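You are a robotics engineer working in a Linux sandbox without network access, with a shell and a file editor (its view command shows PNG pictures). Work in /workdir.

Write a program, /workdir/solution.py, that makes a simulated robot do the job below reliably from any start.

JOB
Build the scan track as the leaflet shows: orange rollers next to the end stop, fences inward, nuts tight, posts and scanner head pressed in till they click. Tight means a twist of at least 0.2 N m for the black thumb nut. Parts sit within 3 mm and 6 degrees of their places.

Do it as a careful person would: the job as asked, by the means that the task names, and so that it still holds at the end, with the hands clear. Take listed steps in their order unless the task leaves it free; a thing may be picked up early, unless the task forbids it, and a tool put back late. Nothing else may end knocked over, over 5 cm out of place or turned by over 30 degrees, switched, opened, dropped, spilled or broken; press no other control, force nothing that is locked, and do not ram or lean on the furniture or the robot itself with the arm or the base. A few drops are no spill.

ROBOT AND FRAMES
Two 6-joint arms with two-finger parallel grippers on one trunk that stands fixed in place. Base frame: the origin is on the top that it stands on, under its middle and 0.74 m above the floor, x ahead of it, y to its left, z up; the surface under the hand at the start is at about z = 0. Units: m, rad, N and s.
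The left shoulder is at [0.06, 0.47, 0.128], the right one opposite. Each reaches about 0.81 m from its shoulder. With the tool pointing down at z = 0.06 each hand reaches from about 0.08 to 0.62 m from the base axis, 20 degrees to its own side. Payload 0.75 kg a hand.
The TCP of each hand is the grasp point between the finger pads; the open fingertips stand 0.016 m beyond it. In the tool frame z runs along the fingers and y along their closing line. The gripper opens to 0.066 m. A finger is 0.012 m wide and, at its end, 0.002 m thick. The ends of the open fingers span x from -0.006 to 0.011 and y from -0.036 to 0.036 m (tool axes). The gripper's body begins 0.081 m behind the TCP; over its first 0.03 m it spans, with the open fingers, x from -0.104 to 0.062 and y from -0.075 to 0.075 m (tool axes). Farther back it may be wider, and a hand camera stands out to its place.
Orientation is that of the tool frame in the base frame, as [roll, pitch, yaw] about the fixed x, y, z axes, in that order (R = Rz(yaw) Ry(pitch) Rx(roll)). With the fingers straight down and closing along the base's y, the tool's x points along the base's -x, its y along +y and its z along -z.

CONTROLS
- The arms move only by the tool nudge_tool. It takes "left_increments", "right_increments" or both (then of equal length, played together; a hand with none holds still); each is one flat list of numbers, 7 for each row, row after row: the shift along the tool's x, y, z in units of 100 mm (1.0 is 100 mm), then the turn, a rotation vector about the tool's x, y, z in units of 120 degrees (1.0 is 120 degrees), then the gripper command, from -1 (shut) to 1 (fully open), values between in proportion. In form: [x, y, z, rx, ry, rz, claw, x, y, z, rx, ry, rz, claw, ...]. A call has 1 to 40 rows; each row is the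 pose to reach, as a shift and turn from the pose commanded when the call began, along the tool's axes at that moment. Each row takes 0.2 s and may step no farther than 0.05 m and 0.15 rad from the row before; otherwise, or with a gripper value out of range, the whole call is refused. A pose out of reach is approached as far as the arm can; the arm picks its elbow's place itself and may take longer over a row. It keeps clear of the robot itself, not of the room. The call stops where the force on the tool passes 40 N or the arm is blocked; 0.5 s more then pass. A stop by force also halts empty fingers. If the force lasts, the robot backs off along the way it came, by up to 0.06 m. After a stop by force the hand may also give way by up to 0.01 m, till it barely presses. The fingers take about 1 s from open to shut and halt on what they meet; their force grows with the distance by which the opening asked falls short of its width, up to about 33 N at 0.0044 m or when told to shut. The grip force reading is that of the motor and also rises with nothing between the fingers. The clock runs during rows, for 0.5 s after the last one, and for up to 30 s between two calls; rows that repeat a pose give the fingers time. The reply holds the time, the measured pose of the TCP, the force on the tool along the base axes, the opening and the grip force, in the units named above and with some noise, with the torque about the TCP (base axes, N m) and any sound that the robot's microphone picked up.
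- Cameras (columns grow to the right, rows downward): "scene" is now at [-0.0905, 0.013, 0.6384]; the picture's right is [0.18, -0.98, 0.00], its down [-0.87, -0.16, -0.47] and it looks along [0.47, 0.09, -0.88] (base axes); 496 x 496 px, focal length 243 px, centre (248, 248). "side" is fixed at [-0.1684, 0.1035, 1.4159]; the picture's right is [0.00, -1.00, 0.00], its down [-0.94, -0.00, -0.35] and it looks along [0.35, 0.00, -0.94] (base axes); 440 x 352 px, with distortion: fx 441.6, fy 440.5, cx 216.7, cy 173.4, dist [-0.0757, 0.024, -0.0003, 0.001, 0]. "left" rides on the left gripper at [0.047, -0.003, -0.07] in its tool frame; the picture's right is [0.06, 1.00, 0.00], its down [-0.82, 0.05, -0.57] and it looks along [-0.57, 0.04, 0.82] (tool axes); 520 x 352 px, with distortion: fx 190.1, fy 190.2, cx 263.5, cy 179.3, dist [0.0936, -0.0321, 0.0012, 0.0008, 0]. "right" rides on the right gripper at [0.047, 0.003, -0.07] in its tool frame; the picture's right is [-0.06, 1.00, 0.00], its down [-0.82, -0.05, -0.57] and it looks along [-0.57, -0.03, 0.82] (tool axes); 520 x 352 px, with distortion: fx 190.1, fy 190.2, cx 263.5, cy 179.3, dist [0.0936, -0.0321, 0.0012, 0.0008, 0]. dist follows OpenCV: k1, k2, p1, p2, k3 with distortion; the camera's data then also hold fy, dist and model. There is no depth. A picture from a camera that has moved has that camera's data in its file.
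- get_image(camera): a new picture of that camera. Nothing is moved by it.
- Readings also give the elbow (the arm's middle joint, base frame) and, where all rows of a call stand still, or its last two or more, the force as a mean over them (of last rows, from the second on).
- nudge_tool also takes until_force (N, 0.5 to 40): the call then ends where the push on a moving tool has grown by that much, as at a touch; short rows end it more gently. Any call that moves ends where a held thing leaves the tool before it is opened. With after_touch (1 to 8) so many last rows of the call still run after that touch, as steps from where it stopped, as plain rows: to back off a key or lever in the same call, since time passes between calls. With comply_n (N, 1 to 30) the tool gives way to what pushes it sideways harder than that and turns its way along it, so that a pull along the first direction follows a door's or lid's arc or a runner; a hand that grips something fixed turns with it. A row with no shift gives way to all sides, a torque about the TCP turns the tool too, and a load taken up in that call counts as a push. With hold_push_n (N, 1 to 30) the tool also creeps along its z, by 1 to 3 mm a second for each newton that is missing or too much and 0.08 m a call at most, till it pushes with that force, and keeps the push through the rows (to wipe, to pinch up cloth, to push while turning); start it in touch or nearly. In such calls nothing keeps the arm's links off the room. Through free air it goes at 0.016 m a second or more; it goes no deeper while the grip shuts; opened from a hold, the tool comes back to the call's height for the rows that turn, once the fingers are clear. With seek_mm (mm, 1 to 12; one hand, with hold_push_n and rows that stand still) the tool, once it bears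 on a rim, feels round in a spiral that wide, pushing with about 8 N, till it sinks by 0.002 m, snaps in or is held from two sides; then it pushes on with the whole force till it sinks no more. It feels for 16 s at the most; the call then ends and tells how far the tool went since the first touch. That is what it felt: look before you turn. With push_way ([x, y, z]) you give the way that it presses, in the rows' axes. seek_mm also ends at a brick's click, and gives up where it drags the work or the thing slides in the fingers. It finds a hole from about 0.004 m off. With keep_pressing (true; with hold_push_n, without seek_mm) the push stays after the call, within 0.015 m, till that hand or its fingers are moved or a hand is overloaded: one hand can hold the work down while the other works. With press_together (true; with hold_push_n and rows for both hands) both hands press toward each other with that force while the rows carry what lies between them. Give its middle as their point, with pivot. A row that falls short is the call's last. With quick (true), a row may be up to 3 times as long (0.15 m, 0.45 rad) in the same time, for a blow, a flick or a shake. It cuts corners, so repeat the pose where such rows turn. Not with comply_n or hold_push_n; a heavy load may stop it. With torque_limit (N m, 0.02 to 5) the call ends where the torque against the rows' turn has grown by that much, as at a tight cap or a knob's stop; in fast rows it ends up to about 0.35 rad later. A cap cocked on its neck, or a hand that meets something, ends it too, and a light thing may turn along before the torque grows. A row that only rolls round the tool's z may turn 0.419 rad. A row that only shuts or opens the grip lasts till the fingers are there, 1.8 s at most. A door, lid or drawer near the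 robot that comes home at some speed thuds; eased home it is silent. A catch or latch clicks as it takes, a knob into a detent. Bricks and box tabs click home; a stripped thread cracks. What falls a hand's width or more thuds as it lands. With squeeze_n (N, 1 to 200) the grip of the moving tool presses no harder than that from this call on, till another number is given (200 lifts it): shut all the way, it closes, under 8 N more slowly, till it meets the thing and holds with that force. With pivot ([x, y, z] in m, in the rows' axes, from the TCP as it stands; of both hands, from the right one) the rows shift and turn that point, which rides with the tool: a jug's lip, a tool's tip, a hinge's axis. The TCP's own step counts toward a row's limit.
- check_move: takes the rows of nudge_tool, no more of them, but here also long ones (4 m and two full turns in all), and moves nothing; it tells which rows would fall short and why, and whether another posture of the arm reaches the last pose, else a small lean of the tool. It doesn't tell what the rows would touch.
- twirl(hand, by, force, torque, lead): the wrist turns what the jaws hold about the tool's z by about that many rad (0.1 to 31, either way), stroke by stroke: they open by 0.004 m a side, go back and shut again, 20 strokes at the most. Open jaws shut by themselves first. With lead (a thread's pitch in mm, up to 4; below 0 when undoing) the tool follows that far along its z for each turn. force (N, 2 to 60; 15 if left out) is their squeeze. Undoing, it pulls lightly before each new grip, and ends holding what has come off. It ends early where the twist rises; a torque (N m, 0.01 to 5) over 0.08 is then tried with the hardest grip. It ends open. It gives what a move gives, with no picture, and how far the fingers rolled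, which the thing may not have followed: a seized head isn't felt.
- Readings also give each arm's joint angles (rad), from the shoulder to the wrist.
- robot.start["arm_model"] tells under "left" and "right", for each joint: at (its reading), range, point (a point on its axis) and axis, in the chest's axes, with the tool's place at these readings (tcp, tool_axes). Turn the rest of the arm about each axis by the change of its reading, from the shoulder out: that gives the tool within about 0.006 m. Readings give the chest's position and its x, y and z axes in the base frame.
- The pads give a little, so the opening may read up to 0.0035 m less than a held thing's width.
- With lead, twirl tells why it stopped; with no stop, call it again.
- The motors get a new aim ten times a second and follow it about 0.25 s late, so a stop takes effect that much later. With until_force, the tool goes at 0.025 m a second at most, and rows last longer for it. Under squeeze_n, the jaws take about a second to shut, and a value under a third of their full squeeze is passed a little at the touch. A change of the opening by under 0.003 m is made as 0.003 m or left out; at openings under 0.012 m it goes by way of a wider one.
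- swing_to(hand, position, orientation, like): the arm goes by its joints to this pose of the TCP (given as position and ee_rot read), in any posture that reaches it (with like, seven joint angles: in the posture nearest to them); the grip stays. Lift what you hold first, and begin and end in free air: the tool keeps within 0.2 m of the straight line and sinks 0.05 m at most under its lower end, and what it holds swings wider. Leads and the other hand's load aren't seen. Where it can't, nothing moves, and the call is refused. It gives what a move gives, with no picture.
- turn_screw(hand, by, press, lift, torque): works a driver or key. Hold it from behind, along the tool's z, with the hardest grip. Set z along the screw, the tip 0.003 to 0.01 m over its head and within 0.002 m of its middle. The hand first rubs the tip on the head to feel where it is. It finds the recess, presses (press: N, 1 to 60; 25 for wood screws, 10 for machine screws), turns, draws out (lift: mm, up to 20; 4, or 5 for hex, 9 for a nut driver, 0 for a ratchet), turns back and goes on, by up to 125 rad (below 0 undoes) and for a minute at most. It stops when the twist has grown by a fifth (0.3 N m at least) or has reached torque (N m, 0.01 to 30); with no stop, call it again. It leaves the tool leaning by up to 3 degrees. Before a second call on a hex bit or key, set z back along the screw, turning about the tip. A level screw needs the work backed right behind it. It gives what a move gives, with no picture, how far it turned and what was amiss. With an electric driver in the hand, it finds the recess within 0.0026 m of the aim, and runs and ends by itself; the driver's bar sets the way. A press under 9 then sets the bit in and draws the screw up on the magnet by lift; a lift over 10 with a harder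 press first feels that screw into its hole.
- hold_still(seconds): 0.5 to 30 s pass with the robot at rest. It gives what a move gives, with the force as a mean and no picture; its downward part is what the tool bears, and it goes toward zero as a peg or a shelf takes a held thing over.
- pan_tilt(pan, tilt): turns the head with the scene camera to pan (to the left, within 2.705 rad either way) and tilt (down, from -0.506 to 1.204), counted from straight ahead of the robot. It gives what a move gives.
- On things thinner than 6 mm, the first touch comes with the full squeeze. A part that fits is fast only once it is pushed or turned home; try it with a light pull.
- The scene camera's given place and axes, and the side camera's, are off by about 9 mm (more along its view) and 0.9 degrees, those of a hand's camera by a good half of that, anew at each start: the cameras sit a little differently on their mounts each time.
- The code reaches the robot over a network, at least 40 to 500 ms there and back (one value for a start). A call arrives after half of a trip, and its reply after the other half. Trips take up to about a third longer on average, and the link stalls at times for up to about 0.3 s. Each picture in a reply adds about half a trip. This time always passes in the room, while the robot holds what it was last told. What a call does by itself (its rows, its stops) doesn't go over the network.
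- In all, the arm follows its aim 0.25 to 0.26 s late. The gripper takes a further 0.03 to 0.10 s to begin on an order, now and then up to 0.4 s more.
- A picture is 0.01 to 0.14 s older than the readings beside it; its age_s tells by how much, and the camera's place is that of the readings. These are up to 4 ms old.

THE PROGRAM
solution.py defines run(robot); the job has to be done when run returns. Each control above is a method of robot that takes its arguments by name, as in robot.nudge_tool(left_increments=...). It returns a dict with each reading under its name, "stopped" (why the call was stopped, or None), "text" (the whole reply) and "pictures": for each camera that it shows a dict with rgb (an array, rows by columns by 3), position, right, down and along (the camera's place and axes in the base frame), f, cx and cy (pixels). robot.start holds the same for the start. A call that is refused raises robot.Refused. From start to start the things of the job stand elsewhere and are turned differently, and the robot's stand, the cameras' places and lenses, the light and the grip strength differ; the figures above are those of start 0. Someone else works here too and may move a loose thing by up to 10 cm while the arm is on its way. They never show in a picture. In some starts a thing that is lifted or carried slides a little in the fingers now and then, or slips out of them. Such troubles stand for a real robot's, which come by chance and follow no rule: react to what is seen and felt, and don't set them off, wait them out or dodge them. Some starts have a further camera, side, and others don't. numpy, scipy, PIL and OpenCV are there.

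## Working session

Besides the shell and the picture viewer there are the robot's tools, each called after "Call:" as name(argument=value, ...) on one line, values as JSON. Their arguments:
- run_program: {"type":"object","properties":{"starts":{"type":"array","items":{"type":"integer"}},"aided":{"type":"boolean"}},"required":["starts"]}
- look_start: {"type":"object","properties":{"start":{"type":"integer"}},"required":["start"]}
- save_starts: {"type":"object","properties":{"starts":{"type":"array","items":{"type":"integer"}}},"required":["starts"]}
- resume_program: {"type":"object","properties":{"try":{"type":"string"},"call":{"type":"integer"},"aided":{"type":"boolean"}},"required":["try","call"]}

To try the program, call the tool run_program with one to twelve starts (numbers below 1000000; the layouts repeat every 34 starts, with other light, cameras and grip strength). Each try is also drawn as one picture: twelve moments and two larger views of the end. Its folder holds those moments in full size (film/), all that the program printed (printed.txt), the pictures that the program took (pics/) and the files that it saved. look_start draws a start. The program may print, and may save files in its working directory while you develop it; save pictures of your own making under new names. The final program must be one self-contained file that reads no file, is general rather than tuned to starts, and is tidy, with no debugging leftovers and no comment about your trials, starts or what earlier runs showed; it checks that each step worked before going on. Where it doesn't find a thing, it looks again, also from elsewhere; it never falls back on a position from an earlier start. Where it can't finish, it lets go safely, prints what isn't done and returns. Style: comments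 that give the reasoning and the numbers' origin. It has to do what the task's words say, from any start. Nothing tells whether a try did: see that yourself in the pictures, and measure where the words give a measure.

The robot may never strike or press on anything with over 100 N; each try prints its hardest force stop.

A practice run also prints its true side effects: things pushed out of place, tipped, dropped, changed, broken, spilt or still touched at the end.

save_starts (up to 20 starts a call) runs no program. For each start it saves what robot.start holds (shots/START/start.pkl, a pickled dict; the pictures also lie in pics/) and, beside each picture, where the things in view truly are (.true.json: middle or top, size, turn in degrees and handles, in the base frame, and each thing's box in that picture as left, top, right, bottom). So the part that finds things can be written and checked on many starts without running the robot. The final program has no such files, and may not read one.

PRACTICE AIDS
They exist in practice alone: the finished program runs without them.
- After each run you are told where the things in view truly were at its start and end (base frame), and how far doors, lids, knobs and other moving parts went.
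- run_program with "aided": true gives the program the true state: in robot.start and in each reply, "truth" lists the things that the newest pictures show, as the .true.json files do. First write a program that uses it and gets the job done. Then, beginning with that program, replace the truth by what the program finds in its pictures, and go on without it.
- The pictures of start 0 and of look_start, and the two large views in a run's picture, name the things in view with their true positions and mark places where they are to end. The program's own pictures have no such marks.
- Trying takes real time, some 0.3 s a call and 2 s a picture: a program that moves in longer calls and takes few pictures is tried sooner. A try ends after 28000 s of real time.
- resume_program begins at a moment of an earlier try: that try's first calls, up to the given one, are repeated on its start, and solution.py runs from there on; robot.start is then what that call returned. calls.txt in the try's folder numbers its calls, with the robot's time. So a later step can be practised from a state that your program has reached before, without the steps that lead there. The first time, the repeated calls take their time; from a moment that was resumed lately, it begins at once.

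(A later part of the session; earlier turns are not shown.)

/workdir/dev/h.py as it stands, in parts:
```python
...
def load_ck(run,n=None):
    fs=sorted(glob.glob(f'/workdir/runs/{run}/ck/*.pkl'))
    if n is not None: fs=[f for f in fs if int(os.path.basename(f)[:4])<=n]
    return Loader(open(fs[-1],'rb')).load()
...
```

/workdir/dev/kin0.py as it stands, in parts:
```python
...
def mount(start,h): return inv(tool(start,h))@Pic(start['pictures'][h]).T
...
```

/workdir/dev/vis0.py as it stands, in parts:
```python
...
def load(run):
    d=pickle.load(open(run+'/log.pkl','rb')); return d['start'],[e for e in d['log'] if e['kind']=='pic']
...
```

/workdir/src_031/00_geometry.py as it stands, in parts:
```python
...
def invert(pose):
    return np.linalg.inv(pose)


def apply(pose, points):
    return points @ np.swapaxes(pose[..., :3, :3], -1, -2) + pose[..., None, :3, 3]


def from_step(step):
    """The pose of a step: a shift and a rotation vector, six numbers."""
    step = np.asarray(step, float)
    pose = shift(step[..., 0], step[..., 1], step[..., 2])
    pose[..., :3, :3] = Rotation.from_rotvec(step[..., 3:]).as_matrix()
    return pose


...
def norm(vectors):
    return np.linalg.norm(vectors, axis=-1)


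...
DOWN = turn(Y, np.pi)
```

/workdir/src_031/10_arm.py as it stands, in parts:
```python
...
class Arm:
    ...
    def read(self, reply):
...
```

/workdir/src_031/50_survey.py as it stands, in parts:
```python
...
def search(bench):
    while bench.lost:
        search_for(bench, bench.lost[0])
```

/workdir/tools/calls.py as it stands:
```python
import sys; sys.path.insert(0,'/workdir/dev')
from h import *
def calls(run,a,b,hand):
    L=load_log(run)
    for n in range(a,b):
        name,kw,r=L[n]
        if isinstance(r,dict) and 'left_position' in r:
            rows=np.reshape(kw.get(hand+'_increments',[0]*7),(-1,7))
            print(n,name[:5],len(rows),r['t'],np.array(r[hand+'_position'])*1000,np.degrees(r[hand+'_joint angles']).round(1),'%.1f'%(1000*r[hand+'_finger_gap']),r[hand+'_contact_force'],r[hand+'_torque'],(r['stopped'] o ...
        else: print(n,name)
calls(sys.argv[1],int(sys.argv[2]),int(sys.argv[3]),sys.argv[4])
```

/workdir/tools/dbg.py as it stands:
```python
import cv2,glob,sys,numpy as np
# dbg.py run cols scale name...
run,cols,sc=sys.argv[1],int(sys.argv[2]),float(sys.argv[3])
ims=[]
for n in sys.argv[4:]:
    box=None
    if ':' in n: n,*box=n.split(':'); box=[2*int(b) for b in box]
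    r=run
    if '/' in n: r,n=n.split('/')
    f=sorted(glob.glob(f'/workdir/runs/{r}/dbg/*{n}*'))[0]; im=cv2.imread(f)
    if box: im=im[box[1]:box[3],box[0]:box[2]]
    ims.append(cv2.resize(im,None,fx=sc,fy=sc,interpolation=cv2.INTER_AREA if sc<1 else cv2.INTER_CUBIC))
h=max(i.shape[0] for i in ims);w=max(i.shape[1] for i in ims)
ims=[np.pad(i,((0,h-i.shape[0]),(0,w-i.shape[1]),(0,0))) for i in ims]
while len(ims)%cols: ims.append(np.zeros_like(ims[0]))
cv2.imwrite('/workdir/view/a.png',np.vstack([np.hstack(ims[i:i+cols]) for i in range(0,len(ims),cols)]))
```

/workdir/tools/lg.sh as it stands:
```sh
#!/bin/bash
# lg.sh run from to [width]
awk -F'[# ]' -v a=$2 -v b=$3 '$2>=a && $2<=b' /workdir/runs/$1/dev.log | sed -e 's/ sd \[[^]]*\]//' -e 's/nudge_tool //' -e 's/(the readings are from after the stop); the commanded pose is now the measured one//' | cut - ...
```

```bash
cd /workdir && tools/lg.sh 031_start220 486 500 190; echo ...; tools/lg.sh 031_start237 715 740 190
```

```text
#486   fit frame (359.1 157.5 4.4|yaw -89.4 tilt 0.1) moved [-0.3 1.0 0.1|-0.0 0.0 -0.2] score 0.64 [0.67 0.64 0.6 ] col 0.17
#486   fit nut (280.6 292.2 57.5|yaw -89.4 tilt 0.1) moved [-0.6 -1.0 -0.5|0.0 0.0 -0.0] score 0.53 [0.55 0.53 0.56] col 0.85
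#487   pick 24 [-0.52  0.06  0.03] [ 0.4 -1.5  1.8]
#488   pick 10 [ 0.65  0.05 -0.56] [ 0.1 -0.1  1.1]
#489   pick 0 [-0.31 -0.38 -0.38] [1.3 0.3 1.2]
#494 STOPPED stopped in row 2 (left hand): the held thing left the tool; the commanded pose is now the measured one
#495   regrip [-0.43  0.09 -0.98] 25.0 [ 0.18 -0.21  0.29]
#496   stroke 10.6 True 0.09 25.0 [ 1.2 -1.5  1.2]
...
#715   fit nut (236.8 -219.8 -1.6|yaw -151.0 tilt 0.0) moved [0.2 0.2 -1.6|0.0 0.0 -0.0] score 0.45 [0.5  0.45 0.46] col 1.00
#717   fit nut (237.0 -220.6 -1.7|yaw -151.0 tilt 0.0) moved [0.2 0.8 -0.1|-0.0 -0.0 0.0] score 0.50 [0.54 0.5  0.55] col 1.00
#719   pick 24 [0.71 0.18 0.01] [0.7 0.4 1.6]
#720   pick 10 [ 0.84 -0.99 -0.51] [0.1 0.7 0.3]
#721   pick 0 [-0.65  0.46 -0.12] [-0.6 -0.4  0.9]
#721   misfit 217.0 -53.1
#722   closed 23.0 32.9 [0.8 -0.4 1.4|0.1 0.1 -0.0] [0.57 0.05 4.29]
#723   lifted 23.0 [ 0.3  0.7 -2.3]
#727   fit frame (311.3 104.8 5.1|yaw -86.3 tilt 0.1) moved [1.1 0.1 -0.2|0.0 -0.0 0.1] score 0.52 [0.54 0.52 0.59] col 0.10
#727   fit nut (244.1 -3.1 84.9|yaw -177.0 tilt 0.4) moved [0.9 1.0 2.5|0.3 0.1 -0.0] score 0.46 [0.53 0.46 0.58] col 0.82
#728   down 17.5 [ 1.07 -0.03 15.69] [-0.7 -0.2  1.5]
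#729   down 12.5 [-0.46 -0.21 11.19] [-0.2  0.   0.4]
#730   down 8.5 [-0.45  0.04  9.09] [0.4 0.4 0.5]
#731 STOPPED stopped in row 2 (right hand): the force on the tool passed its limit at 40 N 
#731   down 4.5 [-1.45 -0.97  6.8 ] [ 0.1  1.4 -1.6]
#733   first turn 4.79 [ 0.  -1.1  4.3] 0.10
#734   pull 3 0.2 [  0.7   1.7 -21.7]
#738 RESULT nut [0.0 -0.0 8.4|-0.0 0.0 -0.0]
#738 PLAN nut left cost 4.8 final False (243.3 -3.7 79.6|yaw -131.3 tilt 179.9) None
```

```bash
cd /workdir && cat dev/t_nut.py; grep -n "def nut" -A32 src/30_kit.py; grep -n "NUT_ASIDE" src/*.py
```

```text
import re,sys,glob
for run in sorted(sum([glob.glob(f'runs/{p}*/dev.log') for p in sys.argv[1:]],[])):
    L=open(run).read().splitlines(); on=False; out=[]; last=None
    for l in L:
        if ' PLAN ' in l or 'CHECKPOINT' in l:
            on='PLAN nut' in l and 'None' not in l
            if on: out.append('\n    %s %s'%(l.split()[0],'F' if 'final True' in l else 'r')); stage=0
        if 'TROUBLE' in l and 'nut' in l: out.append('!'+l.split('TROUBLE')[1][5:28])
        if not on: continue
        m=re.search(r'closed (\S+) (\S+) \[(\S+) (\S+) (\S+)\|',l)
        if m: out.append('g%s/%.0f(%s,%s)'%(m[1],float(m[2]),m[3],m[5])); stage=1
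        m=re.search(r'down (\S+) \[(.*?)\] \[(.*?)\]',l)
        if m:
            v=[float(x) for x in m[2].split()]
            if float(m[1])>17 and last: out.append(last)
            last='d(%.1f %.1f %.1f)'%tuple(v)
        m=re.search(r'first turn (\S+) \[.*\] (\S+)',l)
        if m: out.append((last or '')+' T%s'%m[1]); last=None
        if 'RESULT' in l: out.append('OK'); last=None
    txt=' '.join(out); rows=[r for r in txt.split('\n') if r.count('T')>1 or '!' in r or r.count('d(')>1]
    print(run.split('/')[1],'nuts',txt.count('OK'),*rows,sep=' ' if not rows else '\n')
src/30_kit.py:13:NUT_ASIDE = 1.5         # the tips' pads end 2 mm to one side of the tool's axis, so a nut is carried a little to the other
src/30_kit.py:172:    kind.grasps = grasps([(0, 0, NUT_GRASP - 11)], tilts, depth=11) @ shift(x=-NUT_ASIDE)
src/60_job.py:335:            self.screw_down(part, move.arm, move.pick @ shift(x=NUT_ASIDE))
```

```bash
cd /workdir && ls runs/031_start216/dbg | grep "^06[23]" ; python3 tools/dbg.py 031_start216 2 1 0623_nut:330:200:750:560 0638_nut:330:200:750:560; python3 tools/calls.py 031_start216 626 642 right | cut -c1-220
```

```text
0623_frame_0.jpg
0623_nut_0.jpg
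0638_frame_0.jpg
0638_nut_0.jpg
626 nudge 2 1136.1 [ 300.9 -103.1   79.1] [  57.7   20.6    0.    90.8   -2.3   69.1 -119.5] 23.8 [1.7, 2.3, -1.9] [0.04, -0.05, 0.03]  last [ 2.92 -2.64 -6.02] [0.57 0.81 0.7 ]
627 nudge 2 1137.3 [ 296.5 -105.1   77.9] [  58.    20.5    0.    91.1   -2.2   69.8 -119.7] 23.8 [2.9, 3.1, -0.9] [-0.06, -0.02, -0.01]  last [-7.02  1.12  1.71] [-0.5  -0.62 -1.14]
628 nudge 2 1138.4 [ 296.9 -104.4   76.5] [  57.9   20.4    0.    91.6   -2.1   68.8 -119.9] 23.4 [-0.3, 0.0, 2.2] [-0.03, -0.03, -0.05]  last [ 4.33  1.36 10.36] [-0.43 -0.33  0.62]
629 nudge 2 1139.6 [ 297.3 -104.1   76.3] [  57.8   20.3    0.    91.8   -2.    68.5 -119.9] 23.4 [-1.1, -0.7, 7.2] [-0.01, 0.09, -0.02]  last [0.44 0.22 4.  ] [-0.09  0.15  0.37]
630 nudge 2 1140.7 [ 297.6 -103.8   76.4] [  57.8   20.3    0.    91.8   -2.    68.4 -119.9] 23.4 [-2.9, -2.9, 13.9] [-0.18, 0.13, -0.02]  last [-0.12 -0.11  4.  ] [ 0.01 -0.01 -0.03]
631 nudge 3 1142.1 [ 298.9 -102.2   76.6] [  57.8   20.3    0.    91.8   -1.9   67.9 -119.9] 23.4 [-0.9, -0.6, 0.5] [-0.06, -0.02, 0.06]  last [  2.04  -4.08 -10.63] [1.48 0.69 0.1 ]
632 nudge 13 1145.5 [ 302.9 -103.4   76.5] [ 57.4  20.3   0.   91.7  -2.2  67.4 160.1] 23.4 [-0.6, -0.8, -0.4] [0.03, -0.05, 0.06]  last [0. 0. 0.] [  0.     0.   280.04]
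633 nudge 2 1146.6 [ 302.  -103.5   78.6] [ 57.4  20.1   0.   91.7  -2.   67.7 160.1] 23.4 [0.6, 1.5, -2.6] [0.02, -0.02, 0.02]  last [  1.04   0.93 -10.96] [-0.44  1.04 -0.04]
634 nudge 2 1147.8 [ 301.8 -104.1   80.8] [ 57.4  19.8   0.   91.7  -2.   68.  160.1] 23.4 [1.0, 1.1, -2.5] [0.03, -0.07, 0.02]  last [-1.4   3.71 -2.89] [-0.06 -0.04  0.44]
635 nudge 2 1148.9 [ 302.6 -104.8   85. ] [ 57.3  19.4   0.   91.4  -2.   68.6 160.1] 23.4 [0.8, 1.1, -2.5] [0.04, -0.05, -0.01]  last [-0.15  0.6  -4.01] [-0.14 -0.05  0.01]
636 nudge 13 1152.3 [ 303.5 -104.4   88.5] [  57.3   19.3    0.    90.8   -2.2   69.3 -119.7] 23.4 [-0.9, -0.1, -1.2] [0.0, -0.07, -0.05]  last [0. 0. 0.] [   0.      0.   -280.23]
637 nudge 2 1153.4 [ 302.7 -105.5   91.7] [  57.3   19.2    0.    90.4   -2.2   70.3 -119.8] 23.4 [-0.6, 0.3, -2.2] [0.04, -0.04, -0.05]  last [-0.03  0.49 -7.03] [-0.07 -0.04  0.06]
638 get_image
639 nudge 2 1155.6 [ 302.  -106.6   85.1] [  56.6   20.5    0.    89.7   -0.5   71.5 -121.4] 23.4 [-2.5, -3.8, -1.1] [0.01, -0.08, -0.01]  last [-1.68  1.5  17.33] [-1.82 -3.22 -0.43]
640 nudge 2 1156.8 [ 303.1 -105.1   79.9] [  56.4   21.     0.    89.9   -0.3   70.4 -121.6] 23.4 [-0.9, -1.1, 1.4] [0.02, -0.08, -0.02]  last [-1.28  1.18  8.55] [-0.39 -0.29  0.01]
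641 nudge 2 1157.9 [ 302.6 -104.1   75.6] [  56.6   21.4    0.    90.1   -0.4   70.  -121.3] 0.0 [0.2, -0.7, 1.1] [0.06, 0.04, 0.06] and): the held thing left the tool; the comma last [-2.87 -1.69  4.31] [-0.23  0.09 -0.
```

View /workdir/view/a.png

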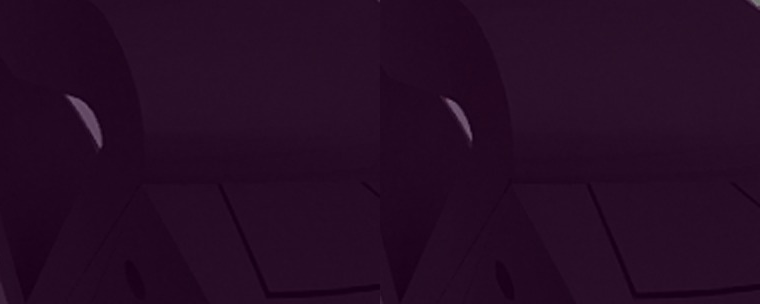

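```bash
cd /workdir && sed -n 1,45p src/30_kit.py; sed -n 158,175p src/30_kit.py; python3 dev/t_nut.py 025 031 | cut -c1-260
```

```text
# ----------------------------------------------------------------------------------- the kit
# All sizes were measured on the parts, by fitting these shapes to calibrated pictures.

SLOTS = -159 + 48 * np.arange(7)        # the rollers' pockets along the frame; +x is the end stop's end
STOP_SLOT, MIDDLE = 169, -15            # the rails and the posts' ears are centred on MIDDLE
WALL_TOP, WALL_LINE, EAR_TOP, EAR_LINE, AXLES = 40, 76, 27, 106, 33
STUDS = lattice((MIDDLE - 120, MIDDLE + 120), (-WALL_LINE, WALL_LINE))
TRAY_PLACES, TRAY_AXLES, STAND_PLACES = 46 * np.arange(-3, 4), 24, (-62, 0, 62)
RAIL_BASE, POST_SHOULDER, BEAM_SOCKET, HEAD_TOP, STAND_TOP = 6, 115, 16, 32, 20
FINGERTIP, NUT_GRASP = 16, 20           # beyond the TCP; and the TCP over a nut's foot, which keeps the tips clear
NUT_ASIDE = 1.5         # the tips' pads end 2 mm to one side of the tool's axis, so a nut is carried a little to the other
HALF_TURNS = turn(Z, [0, np.pi])
ALL_ROUND = turn(Z, np.arange(24) * 15 * DEG)
ROLLER_SEATS = shift(SLOTS, 0, AXLES) @ turn(Z, np.pi / 2)


class Kind:
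    """What all things of one kind share."""

    has_ends = False            # whether a half turn makes a difference
    rests = [np.eye(4)]         # how it can lie on the table; the first is the way that it is best set down
    alike = np.eye(4)[None]     # turns that leave it the same
    reversals = alike           # and turns that leave it much the same to look at
    most_turned = np.pi         # how far it may be turned from the base's axes
    easy_tilt = 20 * DEG        # a tilt of the tool that does little harm at its seat
    off_middle = 0.0            # how far toward the camera's side it is best held, so that one end shows
    skews = []                  # turns (degrees about its axes) that the closing fingers may give it
    shelves = None, []          # a kind of carrier, and places on it to set the part down at
    table_cost = 0.0            # what it costs to set it down on the table
    probes = np.zeros((1, 3))   # points that tell whether it sits in its seat
    pressed, proud = None, 0.0  # how it is pressed home, if it is, and how high it may stand till then
    slides = np.zeros((0, 3))   # shifts along its length, which its long edges do not tell
    least_found = 0.12          # scores below which it counts as not found, or not measured
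    least_fit = 0.25
    least_colour = 0.4          # asked of a new find; less of steel, which mirrors, and of the duller colours

    def __init__(self, name, **traits):
        self.name, self.shape, self.patches = name, Shape(), []
        vars(self).update(traits)

    def paint(self, colour, weight, *axes):
        """Points that show a colour, or with a negative weight, points around it that do not."""
        self.patches.append((colour, weight, lattice(*axes) if len(axes) == 3 else axes[0]))
    kind.skews = [(roll, 0, 0) for roll in range(-20, 21, 5)]
    on_rollers = shift(MIDDLE - 8, [-20, 0, 20], AXLES + 14)[:, None] @ HALF_TURNS
    kind.shelves = "frame", on_rollers.reshape(-1, 4, 4)
    return kind


def make_nut():
    kind = Kind("nut", alike=ALL_ROUND, easy_tilt=1.1 * DEG, width=25.5, spare=12, first_touch=8.5)
    kind.shape.rod((0, 0, 2.5), 13, 9.5)    # twelve-sided; its hub lies hidden below
    kind.shape.block((-6, -6, 0), (6, 6, 3))
    kind.shape.ring((0, 0, 12), 4.3)
    kind.paint("black", 1, np.r_[circle(8, 11), circle(8, 5)])
    kind.paint("black", -1, circle(26, 6))
    tilts = (-30, -25, -20, -15, -10, -4, 0, 4, 10, 15, 20, 25, 30)       # about the point where the tips touch
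    kind.grasps = grasps([(0, 0, NUT_GRASP - 11)], tilts, depth=11) @ shift(x=-NUT_ASIDE)
    return kind


025_start171 nuts 4
025_start172
nuts
4
    #394 F g25.0/28(0.8,-1.2) d(0.4 1.1 -1.3) d(0.4 0.5 7.3) T4.98 OK 
    #510 F g23.2/29(0.0,-0.7) d(0.6 -0.6 -0.8) d(0.7 0.2 6.7) T4.94 OK 
025_start177
nuts
4
    #386 F g23.8/31(-1.4,0.0) d(0.6 0.8 0.7) d(-0.4 -0.4 8.4) T4.83 OK !hand does not come to r 
    #528 F g23.1/31(-0.1,1.5) d(-0.9 2.1 0.3) d(-0.4 0.1 7.8) T4.84 OK 
025_start178
nuts
4
    #402 F g22.9/33(0.7,1.6) d(0.3 2.0 1.1) d(0.6 -0.3 6.7) T4.96 OK 
    #512 F g24.7/33(-1.2,1.9) d(-1.0 1.5 1.1) d(1.0 0.4 7.5) T4.76 OK 
    #591 F !nut is not where it was 
025_start179
nuts
4
    #344 F g23.2/33(-0.2,0.6) d(-0.4 -0.5 -1.3) d(1.0 0.6 6.2) T4.90 OK 
025_start182
nuts
4
    #347 F g24.6/33(1.0,0.6) d(1.5 -0.5 0.5) d(-0.5 -0.9 7.7) T4.96 OK 
    #456 F g24.9/34(0.8,0.0) d(2.3 3.8 0.8) d(0.5 -1.8 7.2) T4.78 OK 
025_start186
nuts
4
    #523 F g24.6/29(0.2,0.6) d(-0.8 0.1 -0.8) d(-0.3 0.1 8.2) T4.89 OK 
025_start194
nuts
4
    #418 F g23.9/29(-1.0,0.3) d(-0.5 1.3 0.3) d(-0.2 -0.3 6.3) T5.01 OK 
    #525 F g24.1/29(0.4,-0.0) d(-1.1 -0.9 0.4) d(0.4 -2.1 6.5) d(0.5 0.7 6.8) T4.91 OK 
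025_start197
nuts
4
    #357 r !nut is not where it was 
    #387 F g24.3/34(-0.0,0.9) d(0.8 1.1 -0.3) d(0.9 0.8 7.1) T4.89 OK 
    #503 F g24.0/33(0.0,0.8) d(-0.8 1.3 0.1) d(0.3 -0.3 7.5) T4.87 OK 
025_start201
nuts
4
    #443 F g24.6/27(-0.2,-0.1) d(-1.6 0.6 -0.5) d(-0.3 0.6 6.6) T5.00 OK 
025_start202
nuts
4
    #404 F g23.2/33(-0.5,-1.5) d(1.3 -0.5 -0.8) d(-0.6 0.9 6.9) T4.92 OK 
    #520 F g24.6/34(1.4,1.2) d(-0.5 -0.3 -0.0) d(0.2 -0.5 7.0) T4.91 d(0.2 1.7 7.4) T4.93 OK 
025_start203
nuts
4
    #360 F g23.0/26(-0.1,0.9) d(0.6 0.2 -0.5) d(0.5 1.4 7.7) T5.05 OK 
    #471 F g24.6/26(0.2,1.8) d(0.6 -1.1 -0.7) d(-1.1 -0.0 7.7) T4.83 OK 
    #646 F g24.5/26(-0.2,0.3) d(1.6 1.7 6.9) d(0.6 2.0 7.1) d(1.4 -1.2 6.4) T4.80 OK
031_start204
nuts
4
    #559 F g24.7/24(0.6,2.2) d(-0.2 0.6 -0.1) d(-0.4 0.3 7.3) T4.97 OK 
    #670 F g24.7/24(0.0,0.8) d(-0.4 1.2 0.6) d(-0.2 0.0 7.5) T5.01 OK
031_start206
nuts
4
    #421 F g24.8/33(-0.2,1.4) d(-0.0 1.3 -2.0) d(1.6 -0.1 7.2) T4.98 OK 
    #544 F g24.4/33(0.9,-0.6) d(1.3 0.3 -1.1) d(-0.8 -0.6 7.5) T4.95 OK 
    #632 F g24.1/33(-0.8,1.0) d(-1.9 1.3 6.0) d(0.6 1.0 7.6) T5.00 OK 
031_start208
nuts
4
    #430 F g24.0/33(-0.5,1.4) d(0.7 0.4 -1.6) d(0.3 0.9 7.0) T4.85 OK 
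    #546 F g24.7/34(0.3,1.0) d(-0.3 0.4 -1.8) d(-0.3 1.1 7.6) T4.85 OK 
    #636 F g24.7/33(0.8,1.2) d(1.9 -0.6 6.8) T4.99 d(0.8 -0.0 6.6) T5.00 OK 
031_start209
nuts
4
    #511 F g25.0/32(-0.3,0.1) d(-0.4 2.5 -0.2) d(2.9 -0.3 6.8) d(0.1 0.9 7.0) T5.05 OK 
    #637 F g24.3/32(-1.2,0.2) d(0.1 -0.5 -0.7) d(0.6 -1.0 6.9) T4.78 OK 
    #726 F g23.0/33(0.4,0.6) d(1.2 1.7 8.4) d(-0.9 1.3 9.6) T4.86 d(4.4 1.7 7.6) d(2.7 1.9 6.6) d(1.0 0.3 7.5) T4.66 d(-0.5 0.8 7.2) T4.61 OK 
    #871 F g23.0/32(-0.8,1.2) d(2.2 0.5 8.5) d(-1.0 -0.4 9.0) T4.89 OK
031_start211
nuts
4
    #481 F g24.4/30(0.9,-0.0) d(0.0 0.1 0.1) d(0.5 0.6 7.4) T4.84 OK 
    #602 F g24.4/31(0.2,1.2) d(-0.3 0.3 -0.0) d(-1.5 -0.4 8.8) T4.83 OK 
031_start216
nuts
3
    #392 F g24.6/31(0.4,0.6) d(0.9 1.3 1.4) d(-0.3 -0.6 7.0) T4.96 OK 
    #514 F g23.8/31(0.7,0.8) d(0.1 0.1 1.2) d(0.2 0.5 6.9) T4.79 OK 
    #606 F g25.0/31(-0.2,0.3) d(-0.7 -0.1 8.3) T4.89 !nut has left the finger 
    #683 F g23.4/31(-1.2,-1.7) d(0.6 -0.0 13.0) d(-0.7 0.6 8.0) T4.90 OK !and can reach the nut a 
    #785 F !nut is not where it was !and can reach the nut a !and can reach the nut a !nut was not found !nut was not found !and can reach the nut a
031_start218
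nuts
4
    #426 F g24.5/26(0.7,0.8) d(0.6 -0.6 -0.4) d(-0.4 0.8 7.3) T4.92 OK 
    #546 F g24.8/26(-0.1,-0.0) d(-0.2 -0.8 0.3) d(-0.7 0.8 7.7) T4.92 OK 
031_start220
nuts
4
    #567 F g24.8/26(-0.1,1.9) d(-0.1 0.7 -0.3) d(-0.1 -1.0 8.2) T4.90 OK 
031_start223
nuts
4
    #480 F !nut is not where it was 
    #582 F g24.1/33(-0.1,2.8) d(-0.3 -1.7 7.6) T4.87 d(-0.4 1.0 7.2) T4.88 OK 
    #708 F g23.6/33(0.1,-0.1) d(0.1 0.3 1.4) d(0.5 0.1 7.7) T4.99 OK
031_start228
nuts
4
    #484 F g24.8/28(-0.3,0.7) d(-0.4 0.6 -0.6) d(0.5 -0.7 7.7) T5.03 OK 
    #595 F g24.3/28(0.1,0.3) d(-0.7 1.5 -0.3) d(-1.0 0.4 9.0) T4.92 OK 
031_start236
nuts
4
    #463 F g24.5/31(1.0,-0.2) d(0.5 1.0 -0.7) d(-0.4 -0.4 7.2) T4.91 OK 
    #580 F g24.8/31(0.4,0.5) d(-0.0 2.1 -0.8) d(-0.8 -1.0 7.6) T4.90 OK 
031_start237
nuts
4
    #402 F g23.0/33(-0.9,-0.6) d(0.2 0.8 -0.3) d(-0.6 1.2 5.3) T5.02 OK 
    #513 F g24.6/32(0.7,0.4) d(-1.1 -0.0 -0.3) d(0.2 0.9 7.2) T4.82 OK 
    #600 F g24.3/33(1.4,-0.0) d(-0.2 1.5 7.5) T5.54 d(-0.3 -1.3 7.3) T5.54 OK 
```

```bash
cd /workdir && python3 tools/dbg.py 031_start216 2 2 0623_nut:170:90:370:260 0638_nut:170:90:370:260
```

```text
(no output)
```

View /workdir/view/a.png

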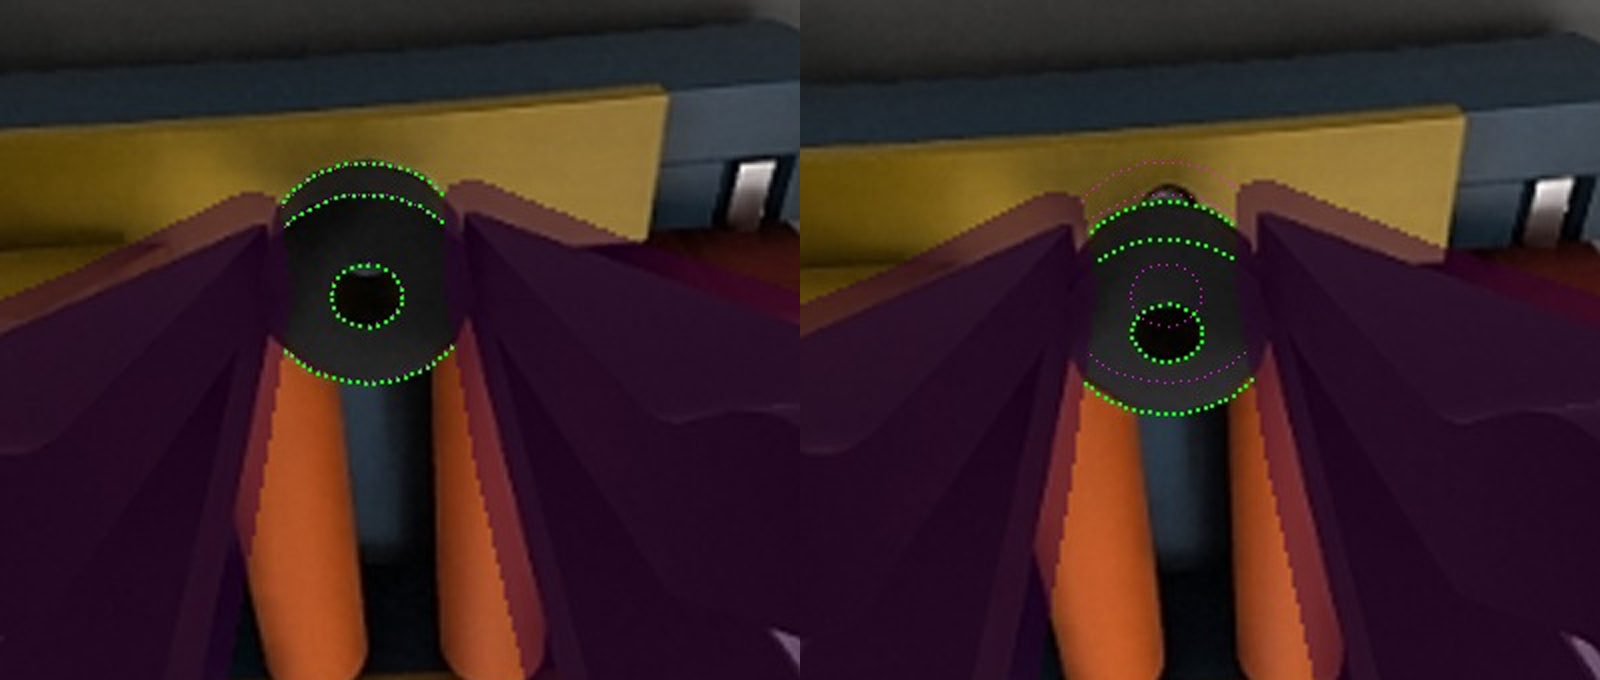

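```bash
cd /workdir && cat dev/h.py | head -60
```

```text
import glob,pickle,json,sys,time,os
import numpy as np,cv2
np.set_printoptions(suppress=True,precision=2,linewidth=200)
for _p in sorted(glob.glob('/workdir/src/[0-8]*.py')): exec(compile(open(_p).read(),_p,'exec'),globals())
sys.path.insert(0,'/workdir/dev')
from lay import things
class Fake:
    class Refused(Exception): pass
    def __init__(s,start): s.start=start
def shot(s): return pickle.load(open(f'/workdir/shots/{s}/start.pkl','rb'))
def canvas(pic,scale=3,hide=False):
    im=pic.rgb.copy()
    if hide: im[pic.hidden]=im[pic.hidden]//2+np.array([60,0,60],np.uint8)
    return cv2.resize(np.ascontiguousarray(im[...,::-1]),None,fx=scale,fy=scale,interpolation=cv2.INTER_CUBIC)
def dots(im,px,scale=3,col=(0,255,0),r=1):
    for u,v in px:
        x,y=int(round((u+.5)*scale-.5)),int(round((v+.5)*scale-.5))
        if 0<=x<im.shape[1] and 0<=y<im.shape[0]: im[y:y+r,x:x+r]=col
def draw(im,pic,kind,pose,scale=3,col=(0,255,0),others=(),r=2):
    dots(im,Outline(pic,kind.shape,pose,others).pixels,scale,col,r)
def crop(im,scale,x0,y0,x1,y1): return im[y0*scale:y1*scale,x0*scale:x1*scale]
def tile(ims,cols):
    h=max(i.shape[0] for i in ims);w=max(i.shape[1] for i in ims)
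    ims=[np.pad(i,((0,h-i.shape[0]),(0,w-i.shape[1]),(0,0))) for i in ims]
    while len(ims)%cols: ims.append(np.zeros_like(ims[0]))
    return np.vstack([np.hstack(ims[i:i+cols]) for i in range(0,len(ims),cols)])
def save(im,name='a'): cv2.imwrite(f'/workdir/view/{name}.png',im)
def yaw_of(T): return np.degrees(np.arctan2(T[1,0],T[0,0]))
def show(T): return '(%.1f %.1f %.1f | yaw %.1f tilt %.1f)'%(*T[:3,3],yaw_of(T),np.degrees(np.arccos(np.clip(T[2,2],-1,1))))
def load_log(run):
    f=open(glob.glob(f'/workdir/runs/{run}/log.pkl')[0],'rb'); L=[]
    while True:
        try: L.append(pickle.load(f))
        except EOFError: break
    for name,kw,r in L[1:]:
        if isinstance(r,dict):
            for p in (r.get('pictures') or {}).values(): p['rgb']=cv2.imdecode(p['rgb'],1)
    return L
class Loader(pickle.Unpickler):
    def persistent_load(s,pid): return None if pid=='robot' else globals()[pid[6:]] if pid.startswith('class ') else globals()[pid]
def load_ck(run,n=None):
    fs=sorted(glob.glob(f'/workdir/runs/{run}/ck/*.pkl'))
    if n is not None: fs=[f for f in fs if int(os.path.basename(f)[:4])<=n]
    return Loader(open(fs[-1],'rb')).load()
class One:
    def __init__(s,r,start=None): s.r=r; s.start=start
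    def get_image(s,camera): return s.r
def pic_at(L,n,bench):
    bench.robot=One(L[n][2],L[0][2]); cam=L[n][1]['camera']
    r=next(L[k][2] for k in range(n,-1,-1) if isinstance(L[k][2],dict) and 'left_position' in L[k][2])
    for a in bench.arms: a.clicks=0; a.read(r)
    return bench.picture(cam)
def true_bench(s):
    b=Bench(Fake(shot(s))); T=things(s); P=lambda t,z=0:shift(*(1000*np.array(t['centre'][:2])),z)@turn(Z,t['yaw']*DEG)
    for a in b.arms: a.joints=a.parking.copy()
    g=lambda n:[t for t in T if n in t['name']]
    b.parts.append(Part(FRAME,P(g('frame')[0],5)))
    ro=np.array([t['centre'][:2] for t in g('roller')])*1000; tray=Part(TRAY,shift(ro[:,0].min()+138,ro[0,1])); b.parts.append(tray)
    for t in g('roller'): b.parts.append(Part(ORANGE if 'brake' in t['name'] else STEEL,shift(*(1000*np.array(t['centre'])))@turn(Z,np.pi/2),tray))
    st=Part(STAND,shift(ro[:,0].min()+193,ro[0,1]-620)); b.parts.append(st)
```

```bash
cd /workdir && cat > dev/t_nutx.py <<'EOF'
from h import *
import re
rows=[]
for d in sorted(sum([glob.glob(f'runs/{p}_*') for p in sys.argv[1:]],[])):
    run=d.split('/')[1]
    try: job=load_ck(run)
    except Exception as e: print(run,'no ck',e); continue
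    L=open(d+'/dev.log').read().splitlines()
    f=open(d+'/cases.pkl','rb'); cs={}
    while True:
        try: c=pickle.load(f)
        except EOFError: break
        if c['kind']=='NUT': cs.setdefault(c['n'],[]).append((c['camera'],c['pose'],c['support']))
    hand=None; cur=None
    for l in L:
        if not l.startswith('#'): continue
        n=int(l.split()[0][1:])
        m=re.search(r'PLAN (\w+).* (left|right) cost \S+ final (\w+)',l)
        if m: hand=m[2] if m[1]=='nut' else None; final=m[3]=='True'; held=False; cur=None
        if not hand: continue
        if 'SET DOWN' in l: final=False
        if 'lifted' in l: held=True
        if held and 'fit nut' in l and (cur is None or cur['n']!=n):
            arm=next(a for a in job.bench.arms if a.hand==hand)
            cam,pose,s=max(cs[n],key=lambda c:c[2].mean())
            loc=arm.mount@from_step(arm.error[11:])@invert(cam)@pose
            if norm(loc[:3,3])>40: held=False; continue
            c=apply(loc,np.array([[0,0,7.5]]))[0]
            cur=dict(run=run,n=n,c=c,final=final,out='-',tilt=np.degrees(np.arctan2(loc[0,2],-loc[2,2]))); rows.append(cur)
        if cur:
            if 'first turn' in l: cur['out']='turn'
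            if 'RESULT' in l: cur['out']='ok'; held=False; cur=None
            elif 'left the fingers' in l: cur['out']='LEFT'; held=False; cur=None
            elif 'TROUBLE' in l and 'nut' in l: cur['out']+='!'
pickle.dump(rows,open('/tmp/nutx.pkl','wb'))
x=np.array([r['c'][0] for r in rows]); z=np.array([r['c'][2] for r in rows]); left=np.array([r['out']=='LEFT' for r in rows])
for lo in range(-7,8):
    k=(x>=lo)&(x<lo+1)
    if k.any(): print(lo,k.sum(),'left',left[k].sum())
for r in rows:
    if r['out']=='LEFT' or r['c'][0]<-1.5: print(r['run'],r['n'],r['c'],'%.0f'%r['tilt'],r['final'],r['out'])
print(np.percentile(z,[0,5,50,95,100]))
EOF
PYTHONPATH=dev:$PYTHONPATH python3 dev/t_nutx.py 021 022 024 025 031
```

```text
-7 1 left 1
-6 5 left 0
-5 11 left 1
-4 3 left 0
-3 9 left 2
-2 38 left 0
-1 80 left 0
0 100 left 0
1 76 left 0
2 48 left 0
3 12 left 0
4 3 left 0
5 2 left 0
7 1 left 0
021_start34 320 [-1.67  0.19  9.08] -1 True ok
021_start34 402 [-1.92  0.19  9.05] -1 True ok
021_start34 614 [-3.07  0.43 12.  ] -1 True ok
021_start46 556 [-1.92 -0.28 11.41] -1 True ok
021_start61 501 [-1.73  0.6  11.09] -1 True ok
021_start66 679 [-1.85 -0.41 11.43] -1 True turn
021_start66 691 [-4.33 -0.13 11.42] 2 True ok
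021_start67 628 [-3.92  0.09 10.55] 4 True -
021_start67 638 [-4.07  0.19 10.59] 5 True -
021_start67 648 [-4.04  0.24 10.51] 6 True ok
021_start67 733 [-4.36 -0.26 11.12] -0 True turn
021_start67 744 [-5.   -0.29 10.59] 2 True -
021_start67 752 [-5.05 -0.3  10.37] 4 True -
021_start67 759 [-5.08 -0.25 10.11] 8 True -
021_start67 768 [-5.08 -0.22  9.74] 12 True turn
021_start67 782 [-4.52 -0.14  8.84] 12 True ok
021_start84 512 [-1.77 -0.27 10.28] -1 False -
021_start99 645 [-2.92 -0.21 11.01] 10 False -
021_start99 678 [-2.91 -0.15  9.81] 3 True ok
022_start100 412 [-1.89  0.29 10.97] -1 False -
022_start13 378 [-4.05  0.74  9.33] -1 True ok
022_start17 588 [-2.47  0.08 10.02] 4 True ok
022_start22 728 [-5.01 -0.51 11.74] -1 True ok
022_start25 446 [-2.12  0.69 12.66] -1 False -
022_start25 679 [-1.59  0.69 12.35] -0 True ok
022_start28 469 [-2.92 -0.15  8.36] -10 True ok
022_start29 482 [-1.77  0.44  8.98] -1 True ok
024_start110 386 [-4.98 -0.12 10.53] 0 True ok
024_start110 499 [-2.33  0.51 10.02] -0 True LEFT
024_start126 463 [-4.73  0.22 11.06] -2 True LEFT
024_start128 357 [-3.45  0.63  9.07] 0 False -
024_start128 508 [-2.67  0.29 10.77] -1 False -
024_start128 617 [-1.76  0.59  9.57] -1 True ok
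024_start132 378 [-6.15  0.64  9.87] -2 True LEFT
024_start152 619 [-1.99  0.64 10.5 ] -2 True ok
031_start209 750 [-1.85  0.91 11.71] -2 True turn
031_start209 762 [-2.99  0.86 11.51] 6 True -
031_start209 771 [-4.58  0.79 10.96] 14 True -
031_start209 780 [-4.6   0.94 10.19] 23 True turn
031_start209 793 [-4.37  0.85  9.92] 22 True ok
031_start216 638 [-2.43 -0.34 10.4 ] -3 True LEFT
[ 7.83  9.1  10.78 12.41 15.54]
```

```bash
cd /workdir && tools/lg.sh 031_start209 60 245 175 | grep -v "fit frame\|pick \|down \|TEXT" | cut -c1-175 | head -90
```

```text
#71   detect leaflet 1 (600.2 0.6 2.5|yaw 0.5 tilt 29.9) 0.45 col 0.64
#71   detect tray 1 (452.4 344.6 1.7|yaw -0.2 tilt 0.9) 0.44 col 0.73
#71   detect stand 1 (478.3 -274.8 -0.2|yaw -0.1 tilt 0.1) 0.60 col 0.92
#71   detect rail 2 (152.4 121.6 -0.4|yaw -89.3 tilt 0.2) 0.50 col 0.93 (558.5 62.9 -0.2|yaw -88.7 tilt 0.1) 0.43 col 0.77
#71   detect end stop 1 (609.7 -368.4 -0.3|yaw -162.4 tilt 0.1) 0.52 col 0.94
#71   detect beam 1 (417.2 -327.5 -0.3|yaw -85.9 tilt 0.1) 0.53 col 1.00
#71   detect nut 4 (194.7 -288.5 -0.0|yaw 64.1 tilt 0.0) 0.50 col 1.00 (239.4 -208.7 -0.2|yaw 44.8 tilt 0.0) 0.46 col 1.00 (136.2 -136.3 -0.0|yaw 128.7 tilt 0.0) 0.45 col 1.00
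#75   fit scanner head (479.5 -271.3 17.4|yaw -0.1 tilt 1.0) moved [1.2 3.5 -2.5|-0.6 0.6 0.0] score 0.71 [0.71 0.77 0.53] col 0.90
#78   fit scanner head (478.8 -271.8 17.0|yaw -0.1 tilt 0.2) moved [-0.7 -0.5 -0.4|0.6 -0.6 0.0] score 0.68 [0.72 0.68 0.64] col 0.80
#78 CHECKPOINT steel roller real 350 s
#78 PLAN steel roller left cost 0.0 final True (589.9 332.1 33.9|yaw -90.2 tilt 179.1) (343.3 11.9 44.0|yaw -179.5 tilt 180.0)
#83   fit steel roller (574.3 344.4 26.8|yaw 87.2 tilt 0.9) moved [0.2 15.7 -0.9|-0.0 0.1 -2.6] score 0.16 [0.22 0.16 0.19] col 0.67
#83   fit steel roller (572.3 345.1 25.4|yaw 90.4 tilt 2.3) moved [0.9 17.7 -2.2|0.0 2.3 0.7] score 0.24 [0.24 0.31 0.32] col 0.68
#83 TROUBLE the steel roller is not where it was
#86   fit steel roller (576.4 349.9 25.0|yaw 99.0 tilt 1.0) moved [5.8 13.6 -2.7|-0.0 0.3 9.2] score 0.17 [0.26 0.17 0.3 ] col 0.80
#86   detect steel roller 2
#89   fit steel roller (581.1 345.1 24.5|yaw 87.1 tilt 1.4) moved [1.0 8.9 -3.4|-0.0 1.2 -2.7] score 0.24 [0.24 0.26 0.25] col 0.67
#89   detect steel roller 2
#92   fit steel roller (579.0 346.3 27.8|yaw 90.5 tilt 1.1) moved [2.2 11.0 0.0|0.0 0.8 0.7] score 0.20 [0.2  0.43 0.28] col 0.77
#92   detect steel roller 2
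#95   fit steel roller (590.5 344.4 28.5|yaw 89.5 tilt 0.9) moved [0.3 -0.5 0.6|0.0 -0.1 -0.4] score 0.08 [0.08 0.23 0.22] col 0.30
#95   detect steel roller 2 (285.8 349.4 14.4|yaw -90.5 tilt 0.0) 0.54 col 0.99 (689.1 231.6 14.1|yaw -168.3 tilt 0.0) 0.25 col 1.00
#99   fit steel roller (297.0 350.4 13.5|yaw -89.5 tilt 0.0) moved [-1.1 11.3 -0.9|0.0 0.0 1.0] score 0.47 [0.47 0.68 0.35] col 0.32
#99 PLAN steel roller left cost 0.0 final True (405.9 332.7 31.0|yaw -90.2 tilt 179.1) (343.3 11.9 44.0|yaw -179.5 tilt 180.0)
#102   fit steel roller (418.2 345.8 23.0|yaw 90.5 tilt 0.9) moved [1.1 -12.2 -2.2|0.0 0.0 0.6] score 0.73 [0.78 0.73 0.62] col 0.69
#102 PLAN steel roller left cost 0.3 final True (418.2 333.8 29.0|yaw -89.5 tilt 179.1) (343.3 11.9 44.0|yaw -179.5 tilt 180.0)
#105   fit steel roller (418.4 346.0 22.3|yaw 90.5 tilt 1.1) moved [0.2 -0.2 -0.7|0.0 -0.5 -0.0] score 0.48 [0.48 0.73 0.65] col 0.75
#107   fit steel roller (418.4 346.0 22.2|yaw 90.5 tilt 1.2) moved [0.0 0.0 -0.2|0.0 -0.2 0.0] score 0.59 [0.59 0.75 0.57] col 0.66
#110   misfit 403.5 -14.9
#111   closed 24.6 32.1 [-0.3 0.0 1.0|0.1 -0.2 0.2] [ 0.54 -0.6   1.1 ]
#112   lifted 24.6 [ 0.1 -0.7 -3.8]
#115   fit steel roller (357.3 12.1 70.1|yaw 0.2 tilt 2.5) moved [2.1 0.1 -1.2|0.0 -2.4 -0.3] score 0.28 [0.5  0.28 0.71] col 0.54
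#115   fit steel roller (357.4 12.1 69.8|yaw 0.2 tilt 2.8) moved [2.1 0.1 -1.5|0.0 -2.7 -0.3] score 0.27 [0.52 0.27 0.71] col 0.54
#115   fit steel roller (357.4 12.0 69.5|yaw 0.3 tilt 3.1) moved [2.2 0.1 10.2|0.1 -2.9 -0.2] score 0.26 [0.53 0.26 0.71] col 0.55
#115   fit steel roller (357.5 12.4 69.7|yaw -0.1 tilt 2.9) moved [2.3 0.6 22.4|0.2 -2.8 -0.7] score 0.27 [0.51 0.27 0.71] col 0.53
#115   fit steel roller (357.4 11.7 69.5|yaw 0.6 tilt 3.1) moved [-3.6 -0.3 -7.9|-0.1 27.0 0.1] score 0.25 [0.53 0.25 0.71] col 0.56
#115   fit steel roller (357.4 12.1 69.8|yaw 0.2 tilt 2.8) moved [-0.3 0.1 -4.9|0.1 12.4 -0.3] score 0.27 [0.51 0.27 0.71] col 0.54
#115   fit steel roller (353.5 11.7 75.2|yaw 0.5 tilt 1.1) moved [-1.5 -0.2 6.7|-0.1 -13.8 -0.0] score 0.44 [0.5  0.44 0.73] col 0.55
#115   fit steel roller (357.4 12.1 69.9|yaw 0.2 tilt 2.7) moved [4.0 0.1 6.6|0.1 -32.6 -0.3] score 0.27 [0.51 0.27 0.71] col 0.54
#124   fit steel roller (358.1 11.9 34.6|yaw -0.3 tilt 3.1) moved [3.1 0.6 -2.7|0.0 -3.2 -0.7] score 0.49 [0.49 0.49 0.65] col 0.50
#124   misfit 2.3 0.3
#129   fit steel roller (356.9 11.6 37.3|yaw 0.4 tilt 0.1) moved [1.6 -0.5 -0.8|0.0 -0.1 -0.1] score 0.49 [0.55 0.49 0.5 ] col 0.81
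#129   misfit 1.7 -0.6
#129 RESULT steel roller [1.6 -0.5 -0.8|0.0 -0.1 -0.1]
#129 CHECKPOINT steel roller real 530 s
#129 PLAN steel roller left cost 0.0 final True (510.2 333.7 32.5|yaw -90.2 tilt 179.1) (342.9 60.0 44.2|yaw -179.5 tilt 180.0)
#132   fit steel roller (508.6 346.6 22.5|yaw 90.5 tilt 1.0) moved [0.8 1.8 -4.0|0.0 -0.4 0.7] score 0.65 [0.71 0.65 0.65] col 0.82
#134   fit steel roller (508.7 346.6 22.8|yaw 90.5 tilt 1.0) moved [0.0 -0.0 0.3|-0.0 0.1 -0.0] score 0.49 [0.49 0.74 0.62] col 0.71
#137   misfit 365.5 -14.9
#138   closed 24.6 32.3 [-0.4 0.0 2.6|-0.4 -0.2 -0.0] [0.09 0.31 0.22]
#139   lifted 24.6 [-0.1  0.9 -2.7]
#142   fit steel roller (356.5 59.4 77.1|yaw 0.4 tilt 0.7) moved [-1.0 -0.3 4.8|-0.0 1.4 -0.2] score 0.41 [0.41 0.55 0.75] col 0.54
#150   fit steel roller (355.7 59.8 38.1|yaw 0.3 tilt 0.3) moved [0.0 -0.0 0.1|-0.0 -0.0 -0.1] score 0.39 [0.39 0.61 0.59] col 0.64
#150   fit steel roller (355.7 59.8 38.1|yaw 0.3 tilt 0.3) moved [0.0 -0.0 0.1|0.0 -0.0 -0.1] score 0.40 [0.4  0.61 0.59] col 0.64
#150   fit steel roller (358.3 60.2 33.4|yaw -0.0 tilt 4.1) moved [2.7 0.3 7.4|0.0 -4.0 -0.4] score 0.41 [0.56 0.41 0.62] col 0.56
#150   fit steel roller (358.3 60.2 33.3|yaw -0.0 tilt 4.2) moved [2.7 0.3 19.3|0.0 -4.0 -0.4] score 0.40 [0.56 0.4  0.61] col 0.56
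#150   fit steel roller (356.9 59.9 37.7|yaw 0.3 tilt 0.2) moved [-1.0 -0.0 -6.2|-0.1 30.1 -0.0] score 0.52 [0.52 0.63 0.65] col 0.63
#150   fit steel roller (358.3 60.2 33.4|yaw -0.0 tilt 4.1) moved [0.7 0.4 -8.0|-0.0 11.0 -0.4] score 0.40 [0.57 0.4  0.61] col 0.56
#150   fit steel roller (356.9 59.9 37.7|yaw 0.3 tilt 0.2) moved [1.1 -0.0 2.9|0.1 -14.9 -0.1] score 0.52 [0.52 0.63 0.65] col 0.63
#150   fit steel roller (358.3 60.7 33.8|yaw -0.5 tilt 3.7) moved [3.3 0.8 3.3|0.2 -33.6 -1.0] score 0.46 [0.46 0.47 0.64] col 0.58
#150   misfit 1.5 -0.1
#155   fit steel roller (356.5 59.5 37.4|yaw 0.4 tilt 0.0) moved [1.5 -0.6 -0.7|-0.0 0.0 -0.1] score 0.51 [0.55 0.51 0.51] col 0.64
#155   misfit 1.7 -0.7
#155 RESULT steel roller [1.5 -0.6 -0.7|-0.0 0.0 -0.1]
#155 CHECKPOINT steel roller real 593 s
#155 PLAN steel roller left cost 0.0 final True (554.5 334.4 33.2|yaw -90.2 tilt 179.1) (342.6 108.0 44.1|yaw -179.6 tilt 179.9)
#158   fit steel roller (556.3 347.1 23.0|yaw 90.4 tilt 1.0) moved [0.6 -1.5 -4.2|0.0 -0.2 0.6] score 0.54 [0.54 0.6  0.63] col 0.83
#160   fit steel roller (556.2 347.0 23.0|yaw 90.5 tilt 1.0) moved [-0.1 0.1 0.0|0.0 -0.2 0.1] score 0.52 [0.52 0.65 0.6 ] col 0.61
#163   misfit 335.0 -14.6
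#164   closed 26.6 31.6 [0.8 -0.4 -1.2|-0.0 -0.4 0.2] [-0.03  0.39  3.29]
#165   lifted 26.6 [ 0.5  0.3 -3.9]
#168   fit steel roller (356.8 109.1 71.9|yaw 0.8 tilt 0.3) moved [0.8 -0.1 -0.6|-0.0 1.0 0.1] score 0.49 [0.49 0.57 0.76] col 0.60
#176   fit steel roller (354.5 108.5 38.1|yaw 0.5 tilt 0.1) moved [-0.0 0.0 0.0|0.0 0.1 -0.0] score 0.55 [0.55 0.65 0.66] col 0.59
#176   misfit 0.3 -0.1
#181   fit steel roller (354.9 107.7 37.0|yaw 0.4 tilt 0.4) moved [0.1 -0.1 -1.2|-0.0 -0.3 -0.1] score 0.44 [0.44 0.5  0.59] col 0.70
#181   misfit 0.2 -0.8
#181 RESULT steel roller [0.1 -0.1 -1.2|-0.0 -0.3 -0.1]
#181 CHECKPOINT steel roller real 646 s
#181 PLAN steel roller left cost 0.0 final True (372.0 335.6 30.2|yaw -90.2 tilt 179.1) (342.4 155.7 44.1|yaw -179.5 tilt 179.9)
#184   fit steel roller (370.8 345.5 22.3|yaw 90.5 tilt 1.0) moved [-2.0 1.4 -1.9|0.0 -0.3 0.6] score 0.53 [0.62 0.53 0.6 ] col 0.71
#186   fit steel roller (370.7 345.9 22.0|yaw 90.4 tilt 1.3) moved [0.4 0.1 -0.3|-0.0 -0.5 -0.1] score 0.57 [0.61 0.57 0.59] col 0.53
#189   misfit 265.1 -15.1
#190   closed 24.6 31.8 [-1.3 0.1 0.9|-0.1 0.1 0.1] [ 0.65 -0.35  0.6 ]
#191   lifted 24.6 [ 0.3  0.5 -3.5]
#194   fit steel roller (357.0 156.9 74.4|yaw 0.4 tilt 1.7) moved [-0.1 0.4 1.5|0.1 -1.5 -0.6] score 0.39 [0.56 0.39 0.68] col 0.50
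#194   fit steel roller (356.2 156.3 77.3|yaw 1.0 tilt 1.2) moved [-0.9 -0.2 4.5|-0.1 1.2 -0.0] score 0.43 [0.43 0.59 0.71] col 0.43
#194   fit steel roller (356.2 156.3 77.3|yaw 1.0 tilt 1.2) moved [-0.8 -0.3 16.4|-0.1 1.2 -0.0] score 0.41 [0.41 0.58 0.71] col 0.43
#194   fit steel roller (355.3 156.6 72.3|yaw 0.7 tilt 4.9) moved [-1.7 -0.0 23.4|-0.0 -4.8 -0.4] score 0.26 [0.46 0.26 0.58] col 0.50
#194   fit steel roller (357.3 155.6 73.1|yaw 1.9 tilt 3.1) moved [-4.3 -1.0 -5.2|-0.3 27.1 0.9] score 0.37 [0.48 0.37 0.66] col 0.51
#194   fit steel roller (356.2 156.3 77.3|yaw 1.0 tilt 1.2) moved [-1.7 -0.2 1.6|-0.1 16.2 -0.0] score 0.42 [0.42 0.58 0.71] col 0.43
```

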